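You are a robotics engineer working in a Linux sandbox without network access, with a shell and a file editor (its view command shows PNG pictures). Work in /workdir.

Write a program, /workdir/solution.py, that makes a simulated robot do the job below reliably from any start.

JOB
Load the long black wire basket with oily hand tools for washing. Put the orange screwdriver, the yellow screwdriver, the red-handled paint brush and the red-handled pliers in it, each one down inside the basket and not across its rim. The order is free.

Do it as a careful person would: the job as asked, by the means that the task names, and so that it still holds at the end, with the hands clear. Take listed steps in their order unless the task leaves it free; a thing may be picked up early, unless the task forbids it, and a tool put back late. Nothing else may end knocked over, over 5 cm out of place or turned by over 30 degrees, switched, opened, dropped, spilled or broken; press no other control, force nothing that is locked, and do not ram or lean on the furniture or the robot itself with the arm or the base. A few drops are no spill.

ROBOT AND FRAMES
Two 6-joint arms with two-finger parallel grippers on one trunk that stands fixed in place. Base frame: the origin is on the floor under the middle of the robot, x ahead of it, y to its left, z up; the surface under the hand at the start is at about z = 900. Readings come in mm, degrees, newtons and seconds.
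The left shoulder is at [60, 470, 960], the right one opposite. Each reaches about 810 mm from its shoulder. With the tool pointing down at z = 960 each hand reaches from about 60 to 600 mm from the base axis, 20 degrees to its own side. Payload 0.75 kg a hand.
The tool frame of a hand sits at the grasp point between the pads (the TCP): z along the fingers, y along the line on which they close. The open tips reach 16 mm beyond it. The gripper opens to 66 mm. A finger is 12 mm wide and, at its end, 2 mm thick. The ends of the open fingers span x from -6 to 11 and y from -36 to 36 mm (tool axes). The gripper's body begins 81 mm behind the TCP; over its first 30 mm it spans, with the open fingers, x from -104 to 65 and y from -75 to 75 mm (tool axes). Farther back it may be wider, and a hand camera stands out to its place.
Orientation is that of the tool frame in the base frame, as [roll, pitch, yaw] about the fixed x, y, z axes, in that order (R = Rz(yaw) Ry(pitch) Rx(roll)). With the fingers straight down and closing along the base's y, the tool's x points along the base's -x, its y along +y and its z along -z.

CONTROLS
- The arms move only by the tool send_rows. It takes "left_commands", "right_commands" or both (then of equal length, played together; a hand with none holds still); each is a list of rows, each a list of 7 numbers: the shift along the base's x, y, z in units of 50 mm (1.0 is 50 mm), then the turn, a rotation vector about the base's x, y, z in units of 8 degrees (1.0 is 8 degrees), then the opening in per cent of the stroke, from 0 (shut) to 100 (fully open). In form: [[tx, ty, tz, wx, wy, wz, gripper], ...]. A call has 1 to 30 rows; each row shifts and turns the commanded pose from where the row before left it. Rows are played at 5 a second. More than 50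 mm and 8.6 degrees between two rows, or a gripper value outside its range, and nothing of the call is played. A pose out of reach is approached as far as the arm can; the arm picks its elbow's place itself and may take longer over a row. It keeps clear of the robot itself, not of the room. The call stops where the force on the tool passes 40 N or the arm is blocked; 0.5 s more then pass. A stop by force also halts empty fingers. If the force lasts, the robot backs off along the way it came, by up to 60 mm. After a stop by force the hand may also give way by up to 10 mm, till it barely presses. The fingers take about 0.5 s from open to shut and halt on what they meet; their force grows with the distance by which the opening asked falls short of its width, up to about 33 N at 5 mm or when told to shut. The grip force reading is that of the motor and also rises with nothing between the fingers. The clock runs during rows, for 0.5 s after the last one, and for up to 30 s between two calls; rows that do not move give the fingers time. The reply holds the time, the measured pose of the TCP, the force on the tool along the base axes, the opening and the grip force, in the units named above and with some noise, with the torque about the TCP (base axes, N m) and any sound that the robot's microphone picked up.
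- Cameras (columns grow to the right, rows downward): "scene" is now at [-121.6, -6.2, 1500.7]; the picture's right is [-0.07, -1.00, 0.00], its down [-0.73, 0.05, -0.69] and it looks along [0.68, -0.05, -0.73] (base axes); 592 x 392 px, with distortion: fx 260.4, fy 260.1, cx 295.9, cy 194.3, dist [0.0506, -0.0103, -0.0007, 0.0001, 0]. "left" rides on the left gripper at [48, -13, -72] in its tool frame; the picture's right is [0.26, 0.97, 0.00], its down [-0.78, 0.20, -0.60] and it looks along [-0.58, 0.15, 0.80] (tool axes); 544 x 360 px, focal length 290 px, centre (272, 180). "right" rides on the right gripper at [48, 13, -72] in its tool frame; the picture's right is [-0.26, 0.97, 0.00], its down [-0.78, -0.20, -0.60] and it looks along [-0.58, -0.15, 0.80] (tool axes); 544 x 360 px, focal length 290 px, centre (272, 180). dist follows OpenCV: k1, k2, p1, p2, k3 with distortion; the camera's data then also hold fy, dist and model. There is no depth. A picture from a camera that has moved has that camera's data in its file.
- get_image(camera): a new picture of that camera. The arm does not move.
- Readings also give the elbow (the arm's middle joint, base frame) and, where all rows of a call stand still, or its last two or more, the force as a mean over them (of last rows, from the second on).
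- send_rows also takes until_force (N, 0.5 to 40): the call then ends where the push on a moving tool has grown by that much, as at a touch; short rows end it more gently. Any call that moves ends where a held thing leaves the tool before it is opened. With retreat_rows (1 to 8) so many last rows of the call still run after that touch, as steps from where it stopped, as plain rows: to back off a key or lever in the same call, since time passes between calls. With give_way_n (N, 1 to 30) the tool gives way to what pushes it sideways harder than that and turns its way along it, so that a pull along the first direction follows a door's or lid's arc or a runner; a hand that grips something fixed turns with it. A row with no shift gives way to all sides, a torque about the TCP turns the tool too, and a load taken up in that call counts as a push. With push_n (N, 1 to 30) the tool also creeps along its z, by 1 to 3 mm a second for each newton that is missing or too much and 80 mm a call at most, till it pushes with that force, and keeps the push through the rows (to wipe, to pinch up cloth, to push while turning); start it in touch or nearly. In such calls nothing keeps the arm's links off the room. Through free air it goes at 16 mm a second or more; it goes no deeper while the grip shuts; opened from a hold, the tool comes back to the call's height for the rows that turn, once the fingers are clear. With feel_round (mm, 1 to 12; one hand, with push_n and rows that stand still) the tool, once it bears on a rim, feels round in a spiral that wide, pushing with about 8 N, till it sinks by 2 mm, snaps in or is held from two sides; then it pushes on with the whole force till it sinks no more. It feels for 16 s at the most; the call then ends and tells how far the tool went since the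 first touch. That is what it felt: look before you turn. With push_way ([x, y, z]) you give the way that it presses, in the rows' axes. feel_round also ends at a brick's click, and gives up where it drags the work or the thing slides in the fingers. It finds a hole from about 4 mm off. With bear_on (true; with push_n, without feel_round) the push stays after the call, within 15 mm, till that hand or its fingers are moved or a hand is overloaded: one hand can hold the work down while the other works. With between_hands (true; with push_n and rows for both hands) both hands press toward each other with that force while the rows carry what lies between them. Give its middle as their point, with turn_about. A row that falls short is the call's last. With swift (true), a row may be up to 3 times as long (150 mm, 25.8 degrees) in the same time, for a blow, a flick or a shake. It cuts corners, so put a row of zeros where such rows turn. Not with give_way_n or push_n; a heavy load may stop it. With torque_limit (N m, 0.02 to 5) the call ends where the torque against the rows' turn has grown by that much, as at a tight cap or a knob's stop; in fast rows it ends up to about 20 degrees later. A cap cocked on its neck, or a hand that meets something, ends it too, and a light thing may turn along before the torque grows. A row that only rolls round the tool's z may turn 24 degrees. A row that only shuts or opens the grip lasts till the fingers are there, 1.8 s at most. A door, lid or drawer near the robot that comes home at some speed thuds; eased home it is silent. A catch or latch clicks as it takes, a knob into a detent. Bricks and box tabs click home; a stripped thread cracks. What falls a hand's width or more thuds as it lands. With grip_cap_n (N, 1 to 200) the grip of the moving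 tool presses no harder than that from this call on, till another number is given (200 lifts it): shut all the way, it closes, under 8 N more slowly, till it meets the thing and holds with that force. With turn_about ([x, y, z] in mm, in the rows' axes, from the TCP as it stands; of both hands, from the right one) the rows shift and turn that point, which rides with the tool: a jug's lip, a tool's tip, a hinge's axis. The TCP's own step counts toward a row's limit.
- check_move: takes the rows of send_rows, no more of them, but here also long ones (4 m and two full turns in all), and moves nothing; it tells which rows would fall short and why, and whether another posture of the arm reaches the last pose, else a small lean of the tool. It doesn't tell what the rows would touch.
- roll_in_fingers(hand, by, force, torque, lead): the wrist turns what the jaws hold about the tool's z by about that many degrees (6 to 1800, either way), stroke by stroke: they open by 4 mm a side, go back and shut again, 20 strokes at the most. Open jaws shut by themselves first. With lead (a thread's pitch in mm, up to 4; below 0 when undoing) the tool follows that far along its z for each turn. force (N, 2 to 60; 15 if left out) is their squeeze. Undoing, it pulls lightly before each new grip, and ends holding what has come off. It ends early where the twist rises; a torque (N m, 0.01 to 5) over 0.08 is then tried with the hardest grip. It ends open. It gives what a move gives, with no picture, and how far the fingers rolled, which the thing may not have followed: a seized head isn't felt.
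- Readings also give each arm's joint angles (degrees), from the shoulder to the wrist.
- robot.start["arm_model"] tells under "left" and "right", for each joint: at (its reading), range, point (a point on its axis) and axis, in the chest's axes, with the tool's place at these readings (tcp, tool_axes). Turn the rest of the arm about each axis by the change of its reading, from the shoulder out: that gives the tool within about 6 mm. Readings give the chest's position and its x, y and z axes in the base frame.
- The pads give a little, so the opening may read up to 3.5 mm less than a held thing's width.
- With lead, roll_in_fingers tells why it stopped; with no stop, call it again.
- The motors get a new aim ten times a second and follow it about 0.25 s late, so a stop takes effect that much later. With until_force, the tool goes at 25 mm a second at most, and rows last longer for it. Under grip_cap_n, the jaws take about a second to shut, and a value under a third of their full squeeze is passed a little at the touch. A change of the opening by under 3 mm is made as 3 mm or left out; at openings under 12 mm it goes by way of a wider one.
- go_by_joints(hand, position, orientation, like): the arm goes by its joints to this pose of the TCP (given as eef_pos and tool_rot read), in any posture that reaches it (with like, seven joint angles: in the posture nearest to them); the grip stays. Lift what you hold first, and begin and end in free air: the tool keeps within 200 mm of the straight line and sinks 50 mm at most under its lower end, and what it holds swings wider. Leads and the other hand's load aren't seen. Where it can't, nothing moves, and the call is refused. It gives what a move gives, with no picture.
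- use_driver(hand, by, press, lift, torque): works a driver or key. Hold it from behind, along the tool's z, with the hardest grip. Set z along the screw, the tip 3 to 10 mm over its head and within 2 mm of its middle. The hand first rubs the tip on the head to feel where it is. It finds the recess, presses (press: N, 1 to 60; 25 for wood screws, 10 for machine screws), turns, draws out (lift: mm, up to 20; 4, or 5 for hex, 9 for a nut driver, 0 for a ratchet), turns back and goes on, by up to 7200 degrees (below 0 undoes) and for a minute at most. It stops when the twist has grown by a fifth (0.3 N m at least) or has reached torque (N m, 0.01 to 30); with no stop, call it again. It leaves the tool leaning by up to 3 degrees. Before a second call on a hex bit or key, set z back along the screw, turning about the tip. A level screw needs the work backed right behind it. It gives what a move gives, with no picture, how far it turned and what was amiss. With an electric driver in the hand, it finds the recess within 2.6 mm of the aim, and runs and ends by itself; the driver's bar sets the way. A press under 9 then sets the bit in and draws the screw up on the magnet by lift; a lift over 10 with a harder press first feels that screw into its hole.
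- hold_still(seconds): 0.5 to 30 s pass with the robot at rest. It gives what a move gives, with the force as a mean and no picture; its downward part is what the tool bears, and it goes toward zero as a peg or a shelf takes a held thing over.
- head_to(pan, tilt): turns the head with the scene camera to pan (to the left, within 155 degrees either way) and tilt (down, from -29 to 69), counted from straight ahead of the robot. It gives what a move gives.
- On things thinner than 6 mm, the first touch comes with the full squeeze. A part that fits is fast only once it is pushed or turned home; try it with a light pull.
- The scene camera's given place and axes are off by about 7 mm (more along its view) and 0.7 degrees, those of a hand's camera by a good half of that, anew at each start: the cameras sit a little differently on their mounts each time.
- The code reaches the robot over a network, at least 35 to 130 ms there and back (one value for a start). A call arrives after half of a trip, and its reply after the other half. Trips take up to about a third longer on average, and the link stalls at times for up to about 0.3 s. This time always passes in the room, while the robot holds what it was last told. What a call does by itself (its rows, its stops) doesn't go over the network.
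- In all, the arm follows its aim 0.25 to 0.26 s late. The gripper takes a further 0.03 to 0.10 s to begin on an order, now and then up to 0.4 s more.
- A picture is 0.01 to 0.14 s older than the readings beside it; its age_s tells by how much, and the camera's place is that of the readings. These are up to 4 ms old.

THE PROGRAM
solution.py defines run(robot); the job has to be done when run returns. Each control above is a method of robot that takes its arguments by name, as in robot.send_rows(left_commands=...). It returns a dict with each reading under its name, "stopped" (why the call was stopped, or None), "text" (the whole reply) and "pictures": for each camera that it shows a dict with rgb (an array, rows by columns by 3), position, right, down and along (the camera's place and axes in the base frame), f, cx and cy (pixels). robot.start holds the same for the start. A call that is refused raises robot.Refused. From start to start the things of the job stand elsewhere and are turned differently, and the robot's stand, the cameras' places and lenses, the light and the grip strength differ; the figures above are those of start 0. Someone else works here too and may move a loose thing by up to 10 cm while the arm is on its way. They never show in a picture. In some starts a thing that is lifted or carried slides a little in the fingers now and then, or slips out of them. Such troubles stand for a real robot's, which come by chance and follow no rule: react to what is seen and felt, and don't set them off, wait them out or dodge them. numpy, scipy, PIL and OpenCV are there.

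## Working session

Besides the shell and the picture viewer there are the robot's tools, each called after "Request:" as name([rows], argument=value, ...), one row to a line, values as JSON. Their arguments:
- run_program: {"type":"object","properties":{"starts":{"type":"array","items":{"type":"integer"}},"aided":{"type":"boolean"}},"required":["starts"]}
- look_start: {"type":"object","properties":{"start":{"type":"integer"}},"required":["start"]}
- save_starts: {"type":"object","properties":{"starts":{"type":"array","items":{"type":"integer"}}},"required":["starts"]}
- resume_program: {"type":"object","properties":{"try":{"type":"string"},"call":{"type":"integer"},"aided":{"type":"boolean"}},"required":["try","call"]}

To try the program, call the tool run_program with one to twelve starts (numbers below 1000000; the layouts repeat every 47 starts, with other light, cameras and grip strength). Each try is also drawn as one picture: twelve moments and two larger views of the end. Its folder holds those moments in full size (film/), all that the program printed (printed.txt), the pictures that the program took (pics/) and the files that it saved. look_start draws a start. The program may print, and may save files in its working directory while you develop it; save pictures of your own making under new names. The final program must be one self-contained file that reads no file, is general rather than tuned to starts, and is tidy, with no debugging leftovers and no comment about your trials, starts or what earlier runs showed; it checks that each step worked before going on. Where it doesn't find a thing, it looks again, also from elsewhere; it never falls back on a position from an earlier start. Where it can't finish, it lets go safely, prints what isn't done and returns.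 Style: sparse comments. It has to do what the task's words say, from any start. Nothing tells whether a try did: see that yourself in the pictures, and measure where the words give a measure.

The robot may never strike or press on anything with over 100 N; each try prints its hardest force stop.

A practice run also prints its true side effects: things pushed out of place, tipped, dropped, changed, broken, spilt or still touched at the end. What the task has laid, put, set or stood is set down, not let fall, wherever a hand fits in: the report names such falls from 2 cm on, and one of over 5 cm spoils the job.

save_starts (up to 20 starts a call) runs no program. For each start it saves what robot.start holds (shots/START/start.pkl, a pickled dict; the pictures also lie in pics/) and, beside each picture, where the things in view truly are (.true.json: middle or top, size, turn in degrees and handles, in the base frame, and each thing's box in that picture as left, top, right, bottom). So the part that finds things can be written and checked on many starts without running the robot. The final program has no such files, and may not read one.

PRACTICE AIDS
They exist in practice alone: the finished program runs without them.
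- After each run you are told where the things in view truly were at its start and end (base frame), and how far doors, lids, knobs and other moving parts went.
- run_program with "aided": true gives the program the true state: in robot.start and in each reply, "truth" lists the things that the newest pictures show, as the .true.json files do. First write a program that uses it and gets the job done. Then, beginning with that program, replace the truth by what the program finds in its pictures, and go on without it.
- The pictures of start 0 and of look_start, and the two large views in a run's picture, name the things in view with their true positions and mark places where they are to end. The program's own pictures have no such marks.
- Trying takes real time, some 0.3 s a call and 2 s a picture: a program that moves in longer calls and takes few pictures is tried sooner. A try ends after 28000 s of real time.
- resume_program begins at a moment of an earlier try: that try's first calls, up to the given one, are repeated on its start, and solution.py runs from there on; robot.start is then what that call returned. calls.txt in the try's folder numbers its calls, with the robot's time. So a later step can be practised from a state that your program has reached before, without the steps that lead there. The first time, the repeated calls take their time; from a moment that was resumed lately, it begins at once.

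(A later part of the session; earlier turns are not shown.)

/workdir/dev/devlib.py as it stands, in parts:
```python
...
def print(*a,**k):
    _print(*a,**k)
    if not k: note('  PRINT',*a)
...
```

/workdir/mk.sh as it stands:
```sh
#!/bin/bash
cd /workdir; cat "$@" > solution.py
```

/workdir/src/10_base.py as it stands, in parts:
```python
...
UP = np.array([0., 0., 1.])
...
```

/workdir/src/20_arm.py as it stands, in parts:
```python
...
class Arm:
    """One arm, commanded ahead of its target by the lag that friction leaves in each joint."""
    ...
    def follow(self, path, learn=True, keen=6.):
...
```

View /workdir/pics/z.png

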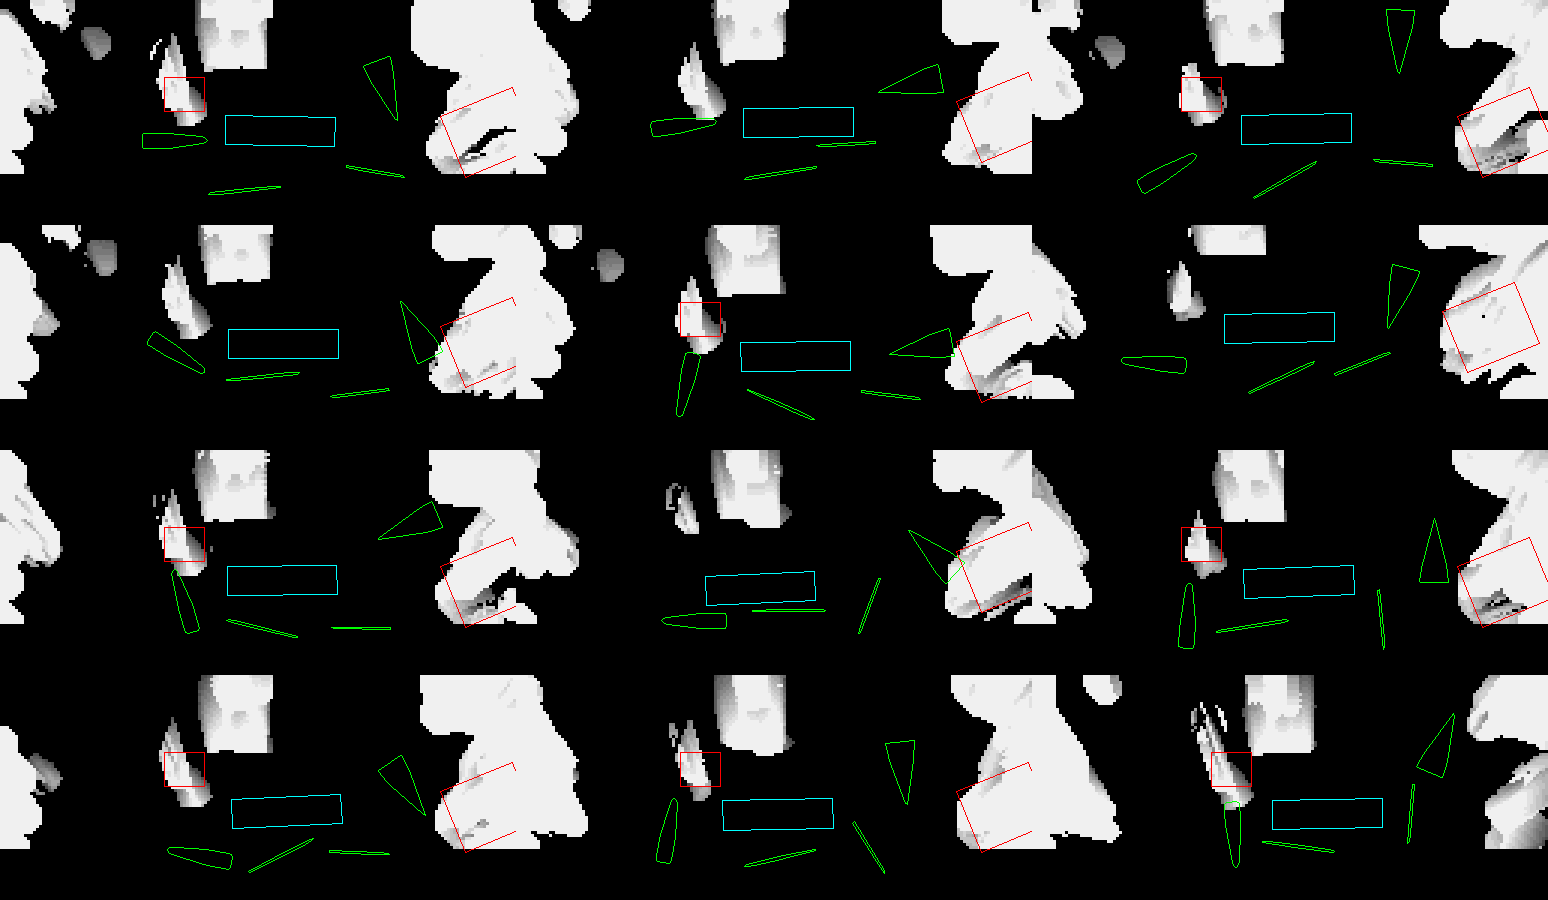

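```bash
cd /workdir && grep -e ' sight' runs/014_start47/notes.txt | sed -n '/^3[3-6]/p' | cut -c1-120; sed -n '350,370p' runs/014_start47/calls.txt | tr '\n' ';'; cat > /tmp/e.py <<'E'


def run(robot):
    arm = Arm(robot, 'right'); arm.grip = 34/.66
    np.set_printoptions(precision=1, suppress=True)
    p, R = arm.pose
    print(arm.p, arm.q, arm.force)
    for k in range(1, 10):
        arm.follow([(p - UP * 3 * k, R)], learn=False); print(k, arm.p, arm.command[0], arm.q, arm.force)
E
./mk.sh src/10_base.py src/20_arm.py /tmp/e.py
```

```text
340  478s sight S([ 551. -442.  906.] -157 seen 0.40 m 0.97 f 0.32 st 0 sc 0.92) 
346  484s sight S([ 551. -446.  905.] -159 seen 0.53 m 0.99 f 0.46 st 1 sc 1.19) 
349  486s sight S([ 553. -447.  905.] -159 seen 0.43 m 0.89 f 0.37 st 1 sc 1.02) 
354  490s sight S([ 552. -448.  904.] -159 seen 0.43 m 0.88 f 0.35 st 1 sc 0.91) 
362  497s sight S([ 552. -449.  904.] -159 seen 0.43 m 0.89 f 0.34 st 1 sc 0.93) 
350 487.8 s send_rows;351 488.7 s send_rows;352 489.5 s send_rows;353 490.2 s send_rows;354 490.3 s get_image;355 491.4 s send_rows;356 492.4 s send_rows;357 493.1 s send_rows;358 494.2 s send_rows;359 495.1 s send_rows;360 495.8 s send_rows;361 496.6 s send_rows;362 496.7 s get_image;363 498.0 s send_rows;364 498.8 s send_rows;365 499.5 s send_rows;366 500.3 s send_rows;367 501.0 s send_rows;368 501.8 s send_rows;369 503.2 s send_rows;370 504.6 s send_rows;
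```

Request:
resume_program(try="014_start47", call=362)

```text
start 47: the program ran to its end; ended at 464 s after 9 calls; force stops 0; side effects: none; picture: runs/017_start47/film.png
truly, at the start (base frame, mm): orange screwdriver middle [261.0, 33.0, 920.0], turned 96.0 degrees; yellow screwdriver middle [323.0, -393.0, 913.0], turned -100.0 degrees; paint brush middle [426.0, 271.0, 908.0], turned 91.0 degrees; ring pliers middle [599.0, -441.0, 906.0], turned 94.0 degrees; hex key middle [404.0, -434.0, 902.0], turned -175.0 degrees; shift solenoid middle [472.0, -660.0, 1011.0], turned -158.0 degrees; shift solenoid middle [486.0, -692.0, 1011.0], turned -158.0 degrees; shift solenoid middle [496.0, -720.0, 1011.0], turned -158.0 degrees; valve body middle [454.0, -775.0, 1010.0], turned -158.0 degrees; clutch drum middle [421.0, -759.0, 940.0], turned -90.0 degrees; pliers handle middle [609.0, -393.0, 906.0], turned to -0.0 degrees (shut 0.0, open 24.0); shift solenoid middle [518.0, -782.0, 1011.0], turned -158.0 degrees; funnel middle [580.0, 240.0, 962.0], turned -90.0 degrees
truly, at the end (base frame, mm): orange screwdriver middle [446.0, -81.0, 924.0], turned 89.0 degrees; yellow screwdriver middle [471.0, -91.0, 917.0], turned 91.0 degrees; paint brush middle [378.0, 370.0, 908.0], turned 90.0 degrees; ring pliers middle [599.0, -441.0, 906.0], turned 94.0 degrees; pliers handle middle [609.0, -393.0, 906.0], turned to -0.0 degrees (shut 0.0, open 24.0); funnel middle [603.0, 243.0, 962.0], turned -89.0 degrees; mesh basket middle [445.0, -80.0, 972.0], turned -90.0 degrees; steel parts dish middle [590.0, -30.0, 921.0], turned -90.0 degrees; servo cover middle [580.0, 100.0, 906.0], turned -90.0 degrees; clutch drum middle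 [421.0, -759.0, 940.0], turned -90.0 degrees; valve body middle [454.0, -775.0, 1010.0], turned -158.0 degrees; bath heat key middle [756.0, 360.0, 945.0], slid to -0.0 (shut 0.0, open 2.0); bath start key middle [756.0, 400.0, 945.0], slid to -0.0 (shut 0.0, open 2.0)
truly, parts that move: pliers handle turns from 0 (shut) to 24 (open) degrees: -0 at the start, -0 to -0 on the way, -0 at the end; bath heat key slides from 0 (shut) to 2 (open) mm: -0 at the start, -0 to -0 on the way, -0 at the end; bath start key slides from 0 (shut) to 2 (open) mm: -0 at the start, -0 to -0 on the way, -0 at the end; probe arm turns from -9 (shut) to 106 (open) degrees: 106 at the start, 106 to 106 on the way, 106 at the end
[ 591.8 -398.3  928.6] [  9.4  37.   59.9  -4.7  80.3 144.3] [-18.6  -1.5  -4.7]
1 [ 593.9 -397.9  926.8] [ 592.1 -398.9  924.3] [  9.4  37.   60.4  -4.7  79.1 144.7] [14.5  2.8  5.1]
2 [ 592.2 -399.6  925. ] [ 590.2 -399.7  921.2] [  9.3  36.9  60.8  -4.8  79.1 144.6] [0.8 0.  1.2]
3 [ 593.5 -398.5  922.9] [ 591.5 -395.2  918.3] [  9.3  37.   61.1  -4.7  78.3 144.5] [11.4  0.7  4.8]
4 [ 592.6 -397.5  919.4] [ 590.6 -395.4  915.3] [  9.5  37.   61.8  -4.8  77.7 144.6] [12.7  1.3  4.6]
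5 [ 592.4 -399.1  918.9] [ 590.2 -399.7  912.2] [  9.3  36.9  61.9  -4.9  77.7 144.4] [ 0.5 -0.4  1.8]
6 [ 593.4 -398.6  918.9] [ 591.7 -397.   909.3] [  9.4  37.   61.9  -4.8  77.4 144.8] [8.3 1.1 6.6]
7 [ 593.9 -398.5  917.6] [ 591.5 -395.2  906.3] [  9.5  36.9  62.3  -5.2  76.8 144.7] [16.8  0.9 13.4]
8 [ 594.1 -398.7  917.5] [ 592.  -399.4  903.3] [  9.4  36.8  62.6  -4.9  76.4 144.3] [16.   3.3 15.7]
9 [ 594.  -398.7  917.5] [ 591.9 -398.4  900.3] [  9.4  36.5  63.1  -5.   75.8 144.4] [15.7  1.9 18.1]
```

```bash
cd /workdir && ls && cat mk.sh && wc -l src/*.py dev/*.py && cat src/10_base.py src/20_arm.py
```

```text
dev
mk.sh
pics
runs
sheet.py
shots
solution.py
src
start0
tab.py
#!/bin/bash
cd /workdir; cat "$@" > solution.py
   56 src/10_base.py
  184 src/20_arm.py
  117 src/30_view.py
  201 src/40_tools.py
  165 src/50_basket.py
  157 src/60_plan.py
  310 src/70_job.py
   22 dev/common.py
   10 dev/data.py
   70 dev/devlib.py
   22 dev/e_collect.py
   38 dev/e_pliers.py
   17 dev/e_slip.py
    6 dev/ed.py
   41 dev/fit_finger.py
   22 dev/jerr.py
   20 dev/kin.py
   33 dev/lib.py
   11 dev/logsheet.py
   11 dev/ortho.py
   51 dev/probe_lib.py
   14 dev/rect.py
   14 dev/show.py
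   17 dev/t_busy.py
   13 dev/t_carve.py
   23 dev/t_clutter.py
   29 dev/t_hand.py
   14 dev/t_held.py
    7 dev/t_look.py
   13 dev/t_near.py
   17 dev/t_paint.py
   17 dev/t_plan.py
   13 dev/t_scene.py
   16 dev/t_tmpl.py
   12 dev/t_tools.py
    8 dev/tab2.py
  102 dev/vis.py
 1893 total
"""Loads two screwdrivers, a paint brush and a pair of pliers into the wire basket."""
import itertools
from dataclasses import dataclass, replace

import cv2
import numpy as np
from scipy.ndimage import distance_transform_edt
from scipy.spatial.transform import Rotation

# Lengths are in mm, angles in degrees, places in the base frame.
BENCH = 900.
TRAVEL = 1072.  # the hand and its load cross the bench above this height
SIDE = {'left': 1, 'right': -1}
UP = np.array([0., 0., 1.])
DOWN = np.diag([-1., 1., -1.])
STAR = np.vstack([np.eye(3), -np.eye(3)])


def rotation(vector):
    return Rotation.from_rotvec(np.radians(vector)).as_matrix()


def turn_between(a, b):
    return np.degrees(Rotation.from_matrix(b @ a.T).as_rotvec())


def rot_x(angle):
    c, s = np.cos(np.radians(angle)), np.sin(np.radians(angle))
    return np.array([[1, 0, 0], [0, c, -s], [0, s, c]])


def rot_y(angle):
    c, s = np.cos(np.radians(angle)), np.sin(np.radians(angle))
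    return np.array([[c, 0, s], [0, 1, 0], [-s, 0, c]])


def rot_z(angle):
    c, s = np.cos(np.radians(angle)), np.sin(np.radians(angle))
    return np.array([[c, -s, 0], [s, c, 0], [0, 0, 1]])


def wrap(angle):
    return (angle + 180) % 360 - 180


def length(vector):
    return float(np.linalg.norm(vector))


def ramp(x, low, high):
    return np.clip((x - low) / (high - low), 0, 1)


class Trouble(Exception):
    """A step did not work out."""


# ---------------------------------------------------------------- arms

UPPER_ARM, FOREARM, WRIST_TO_TCP, CRANK = 305.9, 300., 199.7, 11.31
JOINT_RANGE = np.array([[-100, -70, 2, -120, 12, -165], [100, 68, 170, 120, 122, 165]])


def shoulder(hand):
    return np.array([60., 470. * SIDE[hand], 960.])


def stretch(hand, p, R):
    return np.linalg.norm(p - R[:, 2] * WRIST_TO_TCP - shoulder(hand), axis=-1)


def within_reach(hand, p, R, limit=586):
    """The pose, drawn level toward the shoulder as far as is needed."""
    d = p - R[:, 2] * WRIST_TO_TCP - shoulder(hand)
    room = np.sqrt(max(limit ** 2 - d[2] ** 2, 1))
    return p - d * [1, 1, 0] * max(0, 1 - room / np.hypot(d[0], d[1])), R


def hand_points(opening):
    """Points along the edges of the gripper and its cameras, in tool axes."""
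    y = opening / 2
    edges = ([(-4, y + 2, 16.5), (-24, y + 28, -40), (-24, y + 28, -81), (-20, 75, -81), (27, 75, -81), (32, y + 28, -81), (32, y + 28, -40), (9, y + 2, 16.5)],
             [(35, 34, -66), (65, 34, -66), (65, 34, -100)], [(-30, 21, -96), (-104, 21, -96), (-104, 21, -135)],
             [(30, 30, -130), (30, 30, -200)], [(-30, 30, -140), (-30, 30, -200)])
    half = np.vstack([np.linspace(a, b, int(length(np.subtract(b, a)) / 14) + 2) for edge in edges for a, b in zip(edge, edge[1:])])
    return np.unique(np.vstack([half, half * [1, -1, 1]]), axis=0)


def forward(hand, q):
    s = -SIDE[hand]
    fore = rot_z(s * q[0]) @ rot_y(q[1] + q[2])
    R = fore @ rot_z(s * q[3]) @ rot_y(q[4]) @ rot_z(s * q[5])
    elbow = shoulder(hand) + rot_z(s * q[0]) @ rot_y(q[1] + CRANK)[:, 2] * UPPER_ARM
    return elbow + fore[:, 2] * FOREARM + R[:, 2] * WRIST_TO_TCP, R


def inverse(hand, p, R):
    s = -SIDE[hand]
    d = p - R[:, 2] * WRIST_TO_TCP - shoulder(hand)
    bend = np.arccos(np.clip((d @ d - UPPER_ARM ** 2 - FOREARM ** 2) / (2 * UPPER_ARM * FOREARM), -1, 1))
    rise = np.arctan2(np.hypot(d[0], d[1]), d[2]) - np.arctan2(FOREARM * np.sin(bend), UPPER_ARM + FOREARM * np.cos(bend))
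    heading, rise, bend = np.degrees([np.arctan2(d[1], d[0]), rise, bend])
    M = (rot_z(heading) @ rot_y(rise + bend)).T @ R
    wrist = np.degrees([s * np.arctan2(M[1, 2], M[0, 2]), np.arccos(np.clip(M[2, 2], -1, 1)), s * np.arctan2(M[2, 1], -M[2, 0])])
    return np.array([s * heading, rise - CRANK, bend + CRANK, *wrist])


def reachable(hand, p, R, limit=592):
    if stretch(hand, p, R) > limit:
        return False
    q = inverse(hand, p, R)
    return bool(np.all(q > JOINT_RANGE[0]) and np.all(q < JOINT_RANGE[1]))


def line(a, b, step, turn=6.):
    (p0, R0), (p1, R1) = a, b
    w = turn_between(R0, R1)
    n = max(1, int(np.ceil(max(length(p1 - p0) / step, length(w) / turn))))
    return [(p0 + (p1 - p0) * k / n, rotation(w * k / n) @ R0) for k in range(1, n + 1)]


class Arm:
    """One arm, commanded ahead of its target by the lag that friction leaves in each joint."""

    def __init__(self, robot, hand):
        self.robot, self.hand = robot, hand
        self.lag = np.array([[-.4, 0., -.26, .2, -.2, -.3], [.05, 1.7, 1., .6, .35, .15]])  # turning forward, backward
        self.grip = 100.
        self.load = np.zeros((0, 3))
        self.way_out = None
        self.read(robot.start)
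        self.command = self.pose

    def read(self, reply):
        get = lambda name: reply[f'{self.hand}_{name}']
        self.p = np.array(get('eef_pos'), float)
        self.R = Rotation.from_euler('xyz', get('tool_rot'), degrees=True).as_matrix()
        self.pose = self.p, self.R
        self.q = inverse(self.hand, *self.pose)
        self.opening, self.force = get('opening'), np.array(get('ft_force'), float)

    @property
    def holding(self):
        return len(self.load) > 0 and self.opening > 3.5

    def send(self, poses, **options):
        rows = []
        for pose in poses:
            for p, R in line(self.command, pose, 48, 8.3):
                shift, turn = p - self.command[0], turn_between(self.command[1], R)
                rows.append([*map(float, shift / 50), *map(float, turn / 8), self.grip])
                self.command = p, R
        for i in range(0, len(rows), 30):
            reply = self.robot.send_rows(**{f'{self.hand}_commands': rows[i:i + 30]}, **options)
            self.read(reply)
            if reply['stopped']:
                self.command = self.pose
                raise Trouble(reply['stopped'])

    def follow(self, path, learn=True, keen=6.):
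        q, start = self.q, self.q
        lag = q - inverse(self.hand, *self.command)
        run = np.zeros(6)
        poses = []
        for pose in path:
            step = inverse(self.hand, *pose) - q
            q = q + step
            lag = np.clip(lag - keen * step, *self.lag)
            run = np.where(run * step > 0, run + step, step)
            poses.append(forward(self.hand, q - lag))
        self.send(poses)
        if learn:
            lag = self.q - inverse(self.hand, *self.command)
            moved = (np.abs(run) > 1) | ((self.q - start) * np.sign(run) > .15)
            ahead = np.where(moved & (run > 0), lag, np.minimum(self.lag[0], lag))
            behind = np.where(moved & (run < 0), lag, np.maximum(self.lag[1], lag))
            self.lag = np.array([np.minimum(ahead, behind - .1), behind]).clip(-4, 4)

    def move(self, p, R=None, step=30., within=None):
        target = np.array(p, float), self.R if R is None else R
        self.follow(line(self.pose, target, step))
        for _ in range(3 if within else 0):
            if length(self.p - target[0]) < within:
                break
            self.follow([target], keen=12.)

    def parts(self):
        """Clouds of points whose hulls hold the hand, the two links and the load."""
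        base, wrist = shoulder(self.hand), self.p - self.R[:, 2] * WRIST_TO_TCP
        elbow = base + rot_z(-SIDE[self.hand] * self.q[0]) @ rot_y(self.q[1] + CRANK)[:, 2] * UPPER_ARM
        links = [np.vstack([a + 65 * STAR, b + 65 * STAR]) for a, b in ((base, elbow), (elbow, wrist))]
        return links + [self.p + (points[:, None] + 12 * STAR).reshape(-1, 3) @ self.R.T for points in (hand_points(self.opening), self.load)]

    def lowest(self, p, R):
        return p[2] + (np.vstack([hand_points(self.opening), self.load]) @ R[2]).min()

    def aloft(self, p, R):
        """The pose, raised until the hand and its load are clear of everything on the bench."""
        return within_reach(self.hand, p + UP * max(0, TRAVEL - 4 - self.lowest(p, R)), R, 596)

    def swing(self, p, R):
        """Moves through free air by turning each joint evenly."""
        turns = inverse(self.hand, p, R) - self.q
        at = lambda t: self.aloft(*forward(self.hand, self.q + turns * t))
        coarse = [at(t) for t in np.linspace(0, 1, 21)]
        need = max(max(length(b[0] - a[0]) / 36, length(turn_between(a[1], b[1])) / 7) for a, b in zip(coarse, coarse[1:]))
        t = np.linspace(0, 1, int(need * 26) + 3)[1:]
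        self.follow(line(self.pose, coarse[0], 25) + [at(s) for s in t - np.sin(2 * np.pi * t) / 22])

    def set_opening(self, opening):
        self.grip = float(np.clip(opening / .66, 0, 100))
        self.send([self.command] * 2)

    def let_go(self, opening):
        self.load = self.load[:0]
        self.set_opening(opening)
        self.send([self.command] * 3)

    def back_out(self):
        if self.way_out is not None:
            self.move(*self.way_out, step=15)
            self.way_out = None

    def park(self):
        p, R = np.array([200, 600 * SIDE[self.hand], 1180.]), rot_z(40 * SIDE[self.hand]) @ DOWN
        if length(self.p - p) > 40:
            self.swing(p, R)

    def touch_down(self, p, R, lowest):
        """Advances the fingers from p in small steps until they stop sinking."""
        stalled = 0
        for z in np.arange(p[2] - 3, lowest, -3):
            before = self.p[2]
            self.follow([(p + R[:, 2] * (z - p[2]) / R[2, 2], R)], learn=False)
            stalled = stalled + 1 if before - self.p[2] < 1.2 else 0
            if stalled >= 2 and self.p[2] - z > 4.5:
                self.follow([self.pose], learn=False)
                return
        raise Trouble('the bench was not felt')
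```

```bash
cd /workdir && cat src/30_view.py src/40_tools.py
```

```text
# ---------------------------------------------------------------- pictures

# Outline of one finger as its hand camera sees it, in tool axes; y counts from the pad.
FINGER = np.array([[14.4, 20.7, -21.6], [7.2, .9, 18.], [-2.5, .4, 16.7], [-19.1, 5., -26.6]])


def lookup(image, uv):
    flat = uv.reshape(-1, uv.shape[-2], 2).clip(-50, 5000).astype(np.float32)
    return cv2.remap(image, flat[..., 0], flat[..., 1], cv2.INTER_LINEAR).reshape(uv.shape[:-1])


class View:
    """An undistorted picture with its camera, its log brightness and its colours."""

    def __init__(self, picture):
        self.f, self.centre = picture['f'], np.array([picture['cx'], picture['cy']])
        self.place = np.array(picture['position'], float)
        self.axes = Rotation.from_matrix(np.array([picture['right'], picture['down'], picture['along']], float).T).as_matrix()
        rgb = np.array(picture['rgb'], np.float32)
        self.free = np.ones(rgb.shape[:2], np.float32)
        if 'dist' in picture:
            K = np.array([[self.f, 0, self.centre[0]], [0, picture['fy'], self.centre[1]], [0, 0, 1]])
            square = K.copy()
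            square[1, 1] = self.f
            rgb, self.free = (cv2.undistort(a, K, np.array(picture['dist'], float), None, square) for a in (rgb, self.free))
        self.light = np.log(rgb.mean(2) + 25)
        top = rgb.max(2)
        grey = (top > 60) & (top < 235) & (top - rgb.min(2) < .4 * top)
        if grey.sum() > 500:
            rgb /= np.median(rgb[grey] / rgb[grey].mean(1, keepdims=True), 0)
        self.hsv = cv2.cvtColor(cv2.GaussianBlur(rgb, (0, 0), .6), cv2.COLOR_RGB2HSV)

    def pixels_in(self, size, point):
        return int(size * self.f / length(point - self.place)) | 1

    def paint(self, tool, near):
        """How surely each pixel has the colour of the tool's handle, from 0 to 1."""
        h, s, v = self.hsv.transpose(2, 0, 1)
        off = np.maximum(tool.hues[0] - wrap(h), wrap(h) - tool.hues[1])
        sure = (ramp(off, 8, 0) * ramp(s / tool.saturation, .35, .8) * ramp(s * v, 10, 28)).astype(np.float32)
        return cv2.morphologyEx(sure, cv2.MORPH_CLOSE, np.ones((max(3, self.pixels_in(6, near)),) * 2)) * self.free

    def shifted(self, shift, turn=np.zeros(3), about=np.zeros(3)):
        other = object.__new__(View)
        T = rotation(turn)
        other.__dict__.update(self.__dict__, axes=T @ self.axes, place=about + shift + T @ (self.place - about))
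        return other

    def without(self, points, rim=1):
        other = self.shifted(np.zeros(3))
        other.free = self.free.copy()
        other.cover(other.free, points, 0, rim)
        return other

    def project(self, points):
        c = (points - self.place) @ self.axes
        return c[..., :2] / np.maximum(c[..., 2:], 1e-3) * self.f + self.centre

    def sample(self, image, points):
        return lookup(image, self.project(points))

    def cover(self, image, points, value, rim=1):
        """Paints the convex hull of the points into an image."""
        points = points[(points - self.place) @ self.axes[:, 2] > 20]
        if len(points):
            hull = cv2.convexHull(self.project(points).clip(-3000, 3000).astype(np.int32))
            cv2.fillConvexPoly(image, hull, value)
            cv2.polylines(image, [hull], True, value, rim)


class HandCamera:
    """Takes pictures and finds, from the fingers in them, how the camera sits on its mount."""
    SHIFTS = np.stack(np.meshgrid(*[np.arange(-9, 9.1, .75)] * 2, np.arange(-12, 12.1, 1.5)), -1).reshape(-1, 3)

    def __init__(self, arm):
        self.arm = arm
        view = View(arm.robot.start['pictures'][arm.hand])
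        self.place, self.axes = (view.place - arm.p) @ arm.R, arm.R.T @ view.axes
        self.votes = -.02 * (self.SHIFTS ** 2).sum(1)
        self.first = self.study(view, True)

    def fingers(self):
        return [(FINGER + [0, self.arm.opening / 2, 0]) * [1, side, 1] for side in (-1, 1)]

    def pixels(self, view, points, shift):
        c = (points - self.place - shift) @ self.axes
        return c[..., :2] / c[..., 2:] * view.f + view.centre

    def calibrate(self, view):
        light = cv2.GaussianBlur(view.light, (0, 0), 1.)
        for outline in self.fingers():
            inner = self.pixels(view, outline, 0).mean(0)
            for a, b, n in zip(outline, outline[1:], (12, 5, 12)):
                points = a + np.linspace(.1, .9, n)[:, None] * (b - a)
                uv = self.pixels(view, points, 0)
                out = (uv[-1] - uv[0])[::-1] * [1, -1]
                out *= 1.5 * np.sign(out @ (uv[0] - inner)) / length(out)
                uv = self.pixels(view, points, self.SHIFTS[:, None])
                self.votes += np.clip(lookup(light, uv + out) - lookup(light, uv - out), -.3, .9).sum(1)

    def look(self, empty=True):
        return self.study(View(self.arm.robot.get_image(camera=self.arm.hand)['pictures'][self.arm.hand]), empty)

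    def study(self, view, empty):
        if empty:
            self.calibrate(view)
        shift = self.SHIFTS[self.votes.argmax()]
        for outline in self.fingers():
            uv = self.pixels(view, outline, shift)
            wedge = np.array([uv[1] + 6 * (uv[0] - uv[1]), uv[1], uv[2], uv[2] + 6 * (uv[3] - uv[2])]).astype(np.int32)
            cv2.fillPoly(view.free, [wedge], 0)
            cv2.polylines(view.free, [wedge], True, 0, 9)
        R = view.axes @ self.axes.T
        view.hand = view.place - R @ self.place, R
        return view.shifted(R @ shift)


# ---------------------------------------------------------------- the tools


def symmetric(*profile):
    half = np.array(profile, float)
    return np.vstack([half, half[::-1] * [1, -1]])


def bent_rod(*profile):
    rod = np.array(profile, float)
    tangent = np.gradient(rod[:, :2], axis=0)
    side = tangent[:, ::-1] * [-1, 1] / np.linalg.norm(tangent, axis=1, keepdims=True) * rod[:, 2:]
    return np.vstack([rod[:, :2] + side, (rod[:, :2] - side)[::-1]])


def outline(polygons, spacing):
    """Evenly spaced points round the polygons, with their outward normals."""
    points, normals = [], []
    for polygon in polygons:
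        loop = np.vstack([polygon, polygon[:1]])
        way = np.r_[0, np.cumsum(np.linalg.norm(np.diff(loop, axis=0), axis=1))]
        at = lambda s: np.stack([np.interp(s % way[-1], way, loop[:, i]) for i in range(2)], -1)
        s = np.arange(0, way[-1], spacing)
        tangent = at(s + 1.5) - at(s - 1.5)
        sense = np.sign(cv2.contourArea(polygon.astype(np.float32), True))
        points.append(at(s))
        normals.append(sense * tangent[:, ::-1] * [1, -1] / np.linalg.norm(tangent, axis=1, keepdims=True))
    return tuple(np.pad(np.vstack(a), ((0, 0), (0, 1))) for a in (points, normals))


@dataclass(eq=False)
class Tool:
    """Shape of a tool, with x along it toward its working end and the origin at its neck or pivot."""
    name: str
    hues: tuple
    saturation: float
    handle: list
    blade: np.ndarray
    height: float  # of its axis over the bench
    roundness: float
    grips: list  # x, y, direction and width of the part to take, and how unhandy that is
    lean: float  # the most that the fingers may lean across the handle
    balance: float  # x of its centre of mass

    def __post_init__(self):
        self.edge, self.normals = outline(self.handle, 3.)
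        (handle, normals), (blade, _) = outline(self.handle, 12.), outline([self.blade], 12.)
        self.balls = np.vstack([handle - .9 * self.roundness * normals, blade])
        self.radii = np.r_[np.full(len(handle), self.roundness), np.full(len(blade), 1.)]
        self.area = sum(cv2.contourArea(p.astype(np.float32)) for p in self.handle)
        self.shells = [(outline([polygon], 12.)[0][:, None] + STAR * size).reshape(-1, 3)
                       for polygon, size in [(p, [3, 3, self.height]) for p in self.handle] + [(self.blade, 7)]]


PLIERS_GRIP = bent_rod((-36, 19.5, 5.5), (-50, 27, 6), (-65, 34, 6.3), (-80, 38.6, 6.5), (-100, 41.5, 6.5), (-120, 43.7, 6.3), (-138, 45.7, 5.5), (-146, 46.5, 2))
ORANGE = Tool('orange screwdriver', (16, 36), .85,
              [symmetric((-98, 7), (-92, 13), (-84, 15.5), (-30, 15.5), (0, 10.7), (12, 13.5), (26, 14), (34, 11), (36, 5))],
              symmetric((40, 3.5), (158, 3.3)), height=17, roundness=15.5, grips=[(-2, 0, 0, 28, 0)], lean=30, balance=0)
YELLOW = Tool('yellow screwdriver', (49, 67), .65,
              [symmetric((-68, 6), (-65, 10.3), (-5, 10.5), (0, 8), (4, 10.5), (14, 10.5), (18, 6))],
              symmetric((24, 2.5), (139, 2.3)), height=12, roundness=10, grips=[(0, 0, 0, 20, 0)], lean=20, balance=5)
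BRUSH = Tool('paint brush', (-9, 9), .72,
             [symmetric((-75, 2), (-72, 8.5), (-65, 13.5), (-55, 15.3), (-40, 15.3), (-20, 12.2), (-2, 9.3), (7, 10), (20, 14.7), (35, 20.8), (45, 22.7), (51, 23))],
             symmetric((56, 24.5), (145, 25)), height=9, roundness=4, grips=[(0, 0, 0, 22, 0)], lean=14, balance=35)
BRUSH.edge[BRUSH.edge[:, 0] > 50.5, 2] = 7  # the ferrule's border shows on the top face
PLIERS = Tool('pliers', (-9, 9), .65, [PLIERS_GRIP, PLIERS_GRIP * [1, -1]],
              symmetric((-33, 24), (-6, 9.5), (8, 10), (72, 2)), height=7, roundness=6.5,
              grips=[(-57, 30.5, -25, 13, 0), (-57, -30.5, 25, 13, 0), (2, 0, 0, 20, 120)], lean=10, balance=-30)
TOOLS = ORANGE, BRUSH, YELLOW, PLIERS


@dataclass
class Sighting:
    point: np.ndarray
    axes: np.ndarray
    seen: float = 0.  # share of the handle's outline that is in view
    match: float = 0.  # how well that part of it follows a colour edge
    strain: float = 0.
    fill: float = 0.
    score: float = 0.
    level: float = BENCH  # of what it lies on

    @property
    def yaw(self):
        return np.degrees(np.arctan2(self.axes[1, 0], self.axes[0, 0]))

    @property
    def clear(self):
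        return self.match > .45 and self.seen > .15

    def points(self, tool):
        return self.point + tool.balls @ self.axes.T

    def middle(self, tool):
        return self.point + self.axes @ tool.edge.mean(0)


def stencil(tool, yaw, cell):
    """Masks of the handle and of a band round it, as seen from above."""
    polygons = [np.pad(p, ((0, 0), (0, 1))) @ rot_z(yaw).T for p in tool.handle]
    low = np.vstack(polygons).min(0)[:2] - 14
    size = np.ceil((np.vstack(polygons).max(0)[:2] + 14 - low) / cell).astype(int)
    inside = np.zeros(size[::-1] * 4, np.float32)
    cv2.fillPoly(inside, [np.rint((p[:, :2] - low) / cell * 4).astype(np.int32) for p in polygons], 1)
    gap = cv2.distanceTransform((1 - inside).astype(np.uint8), cv2.DIST_L2, 3) * cell / 4
    band = ((gap > 3) & (gap < 13)).astype(np.float32)
    return [cv2.resize(a, tuple(size), interpolation=cv2.INTER_AREA) for a in (inside, band)], low + cell / 2


def candidates(view, tool, paint, low, high, yaws, level, cell=3.):
    xs, ys = (np.arange(low[i] - 150, high[i] + 150, cell) for i in range(2))
    grid = np.stack([*np.meshgrid(xs, ys), np.full((len(ys), len(xs)), level + tool.height)], -1)
    colour, free = view.sample(paint, grid), view.sample(view.free, grid)
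    found = []
    for yaw in yaws:
        (inside, band), corner = stencil(tool, yaw, cell)
        table = cv2.matchTemplate(colour, 1.35 * inside - band, cv2.TM_CCORR) - .35 * cv2.matchTemplate(free, inside, cv2.TM_CCORR)
        x, y = xs[:table.shape[1]] - corner[0], ys[:table.shape[0]] - corner[1]
        table[:, (x < low[0]) | (x > high[0])] = table[(y < low[1]) | (y > high[1])] = -1e9
        j, i = np.unravel_index(table.argmax(), table.shape)
        found.append((table[j, i] / inside.sum(), x[i], y[j], yaw))
    best = []
    for score, x, y, yaw in sorted(found, reverse=True):
        if score > .06 and all(abs(wrap(yaw - b[2])) > 40 for b in best):
            best.append((score, np.array([x, y, level + tool.height]), yaw))
    return best[:4]


def fit_outline(view, tool, paint, pose, pivot, spread, start=np.zeros(6)):
    """Pulls the handle's outline onto the colour edge, by shifts and turns in the pivot's axes."""
    def moved(s):
        T = pivot[1] @ rotation(s[3:]) @ pivot[1].T
        return pivot[0] + pivot[1] @ s[:3] + T @ (pose[0] - pivot[0]), T @ pose[1]

    def silhouette(s):
        point, axes = moved(s)
        X, n = point + tool.edge @ axes.T, tool.normals @ axes.T
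        sight = (X - view.place) / np.linalg.norm(X - view.place, axis=1, keepdims=True)
        rim = n - sight * (n * sight).sum(1, keepdims=True)
        rim /= np.linalg.norm(rim, axis=1, keepdims=True)
        return X + tool.roundness * (rim - n), rim

    def contrast(inner, outer):
        seen = (view.sample(view.free, inner) > .99) & (view.sample(view.free, outer) > .99)
        return (view.sample(paint, inner) - view.sample(paint, outer)) * seen, seen

    state, weight = np.array(start, float), np.array(spread, float) ** -2
    pixel = length(pose[0] - view.place) / view.f
    for reach in (7, 5, 4, 3, 2, 1.5):
        X, n = silhouette(state)
        d = np.linspace(-1, 1, 25) * max(reach, 1.5 * pixel)
        gap = max(1.2 * pixel, .8)
        step, _ = contrast(*(X[:, None] + (d + e)[:, None] * n[:, None] for e in (-gap, gap)))
        peak = np.maximum(step - .7 * step.max(1, keepdims=True), 0) * np.exp(-(d / d[-1]) ** 2)
        miss = (peak * d).sum(1) / (peak.sum(1) + 1e-6)
        J = np.stack([((silhouette(state + e * .1)[0] - X) * n).sum(1) * 10 for e in np.eye(6)], 1)
        w = ramp(step.max(1), .15, .5) / (1 + (miss / (.5 * d[-1])) ** 2) / (2 * gap) ** 2
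        state += np.linalg.solve(J.T * w @ J + np.diag(weight), J.T @ (w * miss) - weight * state)

    X, n = silhouette(state)
    step, seen = contrast(*(X + e * max(3., 1.3 * pixel) * n for e in (-1, 1)))
    return Sighting(*moved(state), seen.mean(), step.sum() / max(seen.sum(), 1), weight @ state ** 2)


def blade_evidence(view, tool, sighting):
    """Contrast along the bare part, which tells the tool's two ends apart."""
    points, normals = outline([tool.blade], 3.)
    quarters = [(side * normals[:, 1] > .7) & (half * (points[:, 0] - points[:, 0].mean()) > 0) for side in (-1, 1) for half in (-1, 1)]
    gap = max(2., length(sighting.point - view.place) / view.f)
    best = -1
    for yaw, aside in itertools.product(np.arange(-6, 6.1), (-2, 0, 2)):
        X = sighting.point + (points + [0, aside, 0] + np.array([-gap, gap])[:, None, None] * normals) @ (sighting.axes @ rot_z(yaw)).T
        seen = view.sample(view.free, X).min(0) > .99
        step = np.clip(np.diff(view.sample(view.light, X), axis=0)[0], -.25, .25) * seen
        best = max(best, (sum(abs(step[q].sum()) for q in quarters) / .25 - .4 * seen.sum()) / max(seen.sum(), 20))
    return best


def find_tool(view, tool, low, high, yaws=range(0, 360, 6), level=BENCH):
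    """The best sighting of the tool lying level with its origin between two corners, or None."""
    paint = view.paint(tool, np.r_[(low + high) / 2, level])
    rise, slope = (4., 3.) if hasattr(view, 'hand') else (1., .3)
    found = []
    for fill, point, yaw in candidates(view, tool, paint, low, high, yaws, level):
        s = fit_outline(view, tool, paint, (point, rot_z(yaw)), (point, np.eye(3)), (30, 30, rise, slope, slope, 20))
        s.fill, s.level = fill, level
        s.score = fill + s.seen ** .5 * (s.match - .25) + .5 * blade_evidence(view, tool, s) - .005 * s.strain
        found.append(s)
    return max(found, key=lambda s: s.score, default=None)


def find_in_hand(view, tool, pose):
    """The best sighting of the held tool, which may have slid or swung from that pose."""
    paint = view.paint(tool, view.hand[0] + 60 * view.hand[1][:, 2])
    found = []
    for slide, swing in itertools.product((0, -14, 14, -28, 28), (0, -15, 15, -32, 32)):
        s = fit_outline(view, tool, paint, pose, view.hand, (10, 2, 4, 5, 10, 3), (slide, 0, 0, 0, swing, 0))
        s.score = s.seen ** .5 * (s.match - .3) - .004 * s.strain
        found.append(s)
    return max(found, key=lambda s: s.score)
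```

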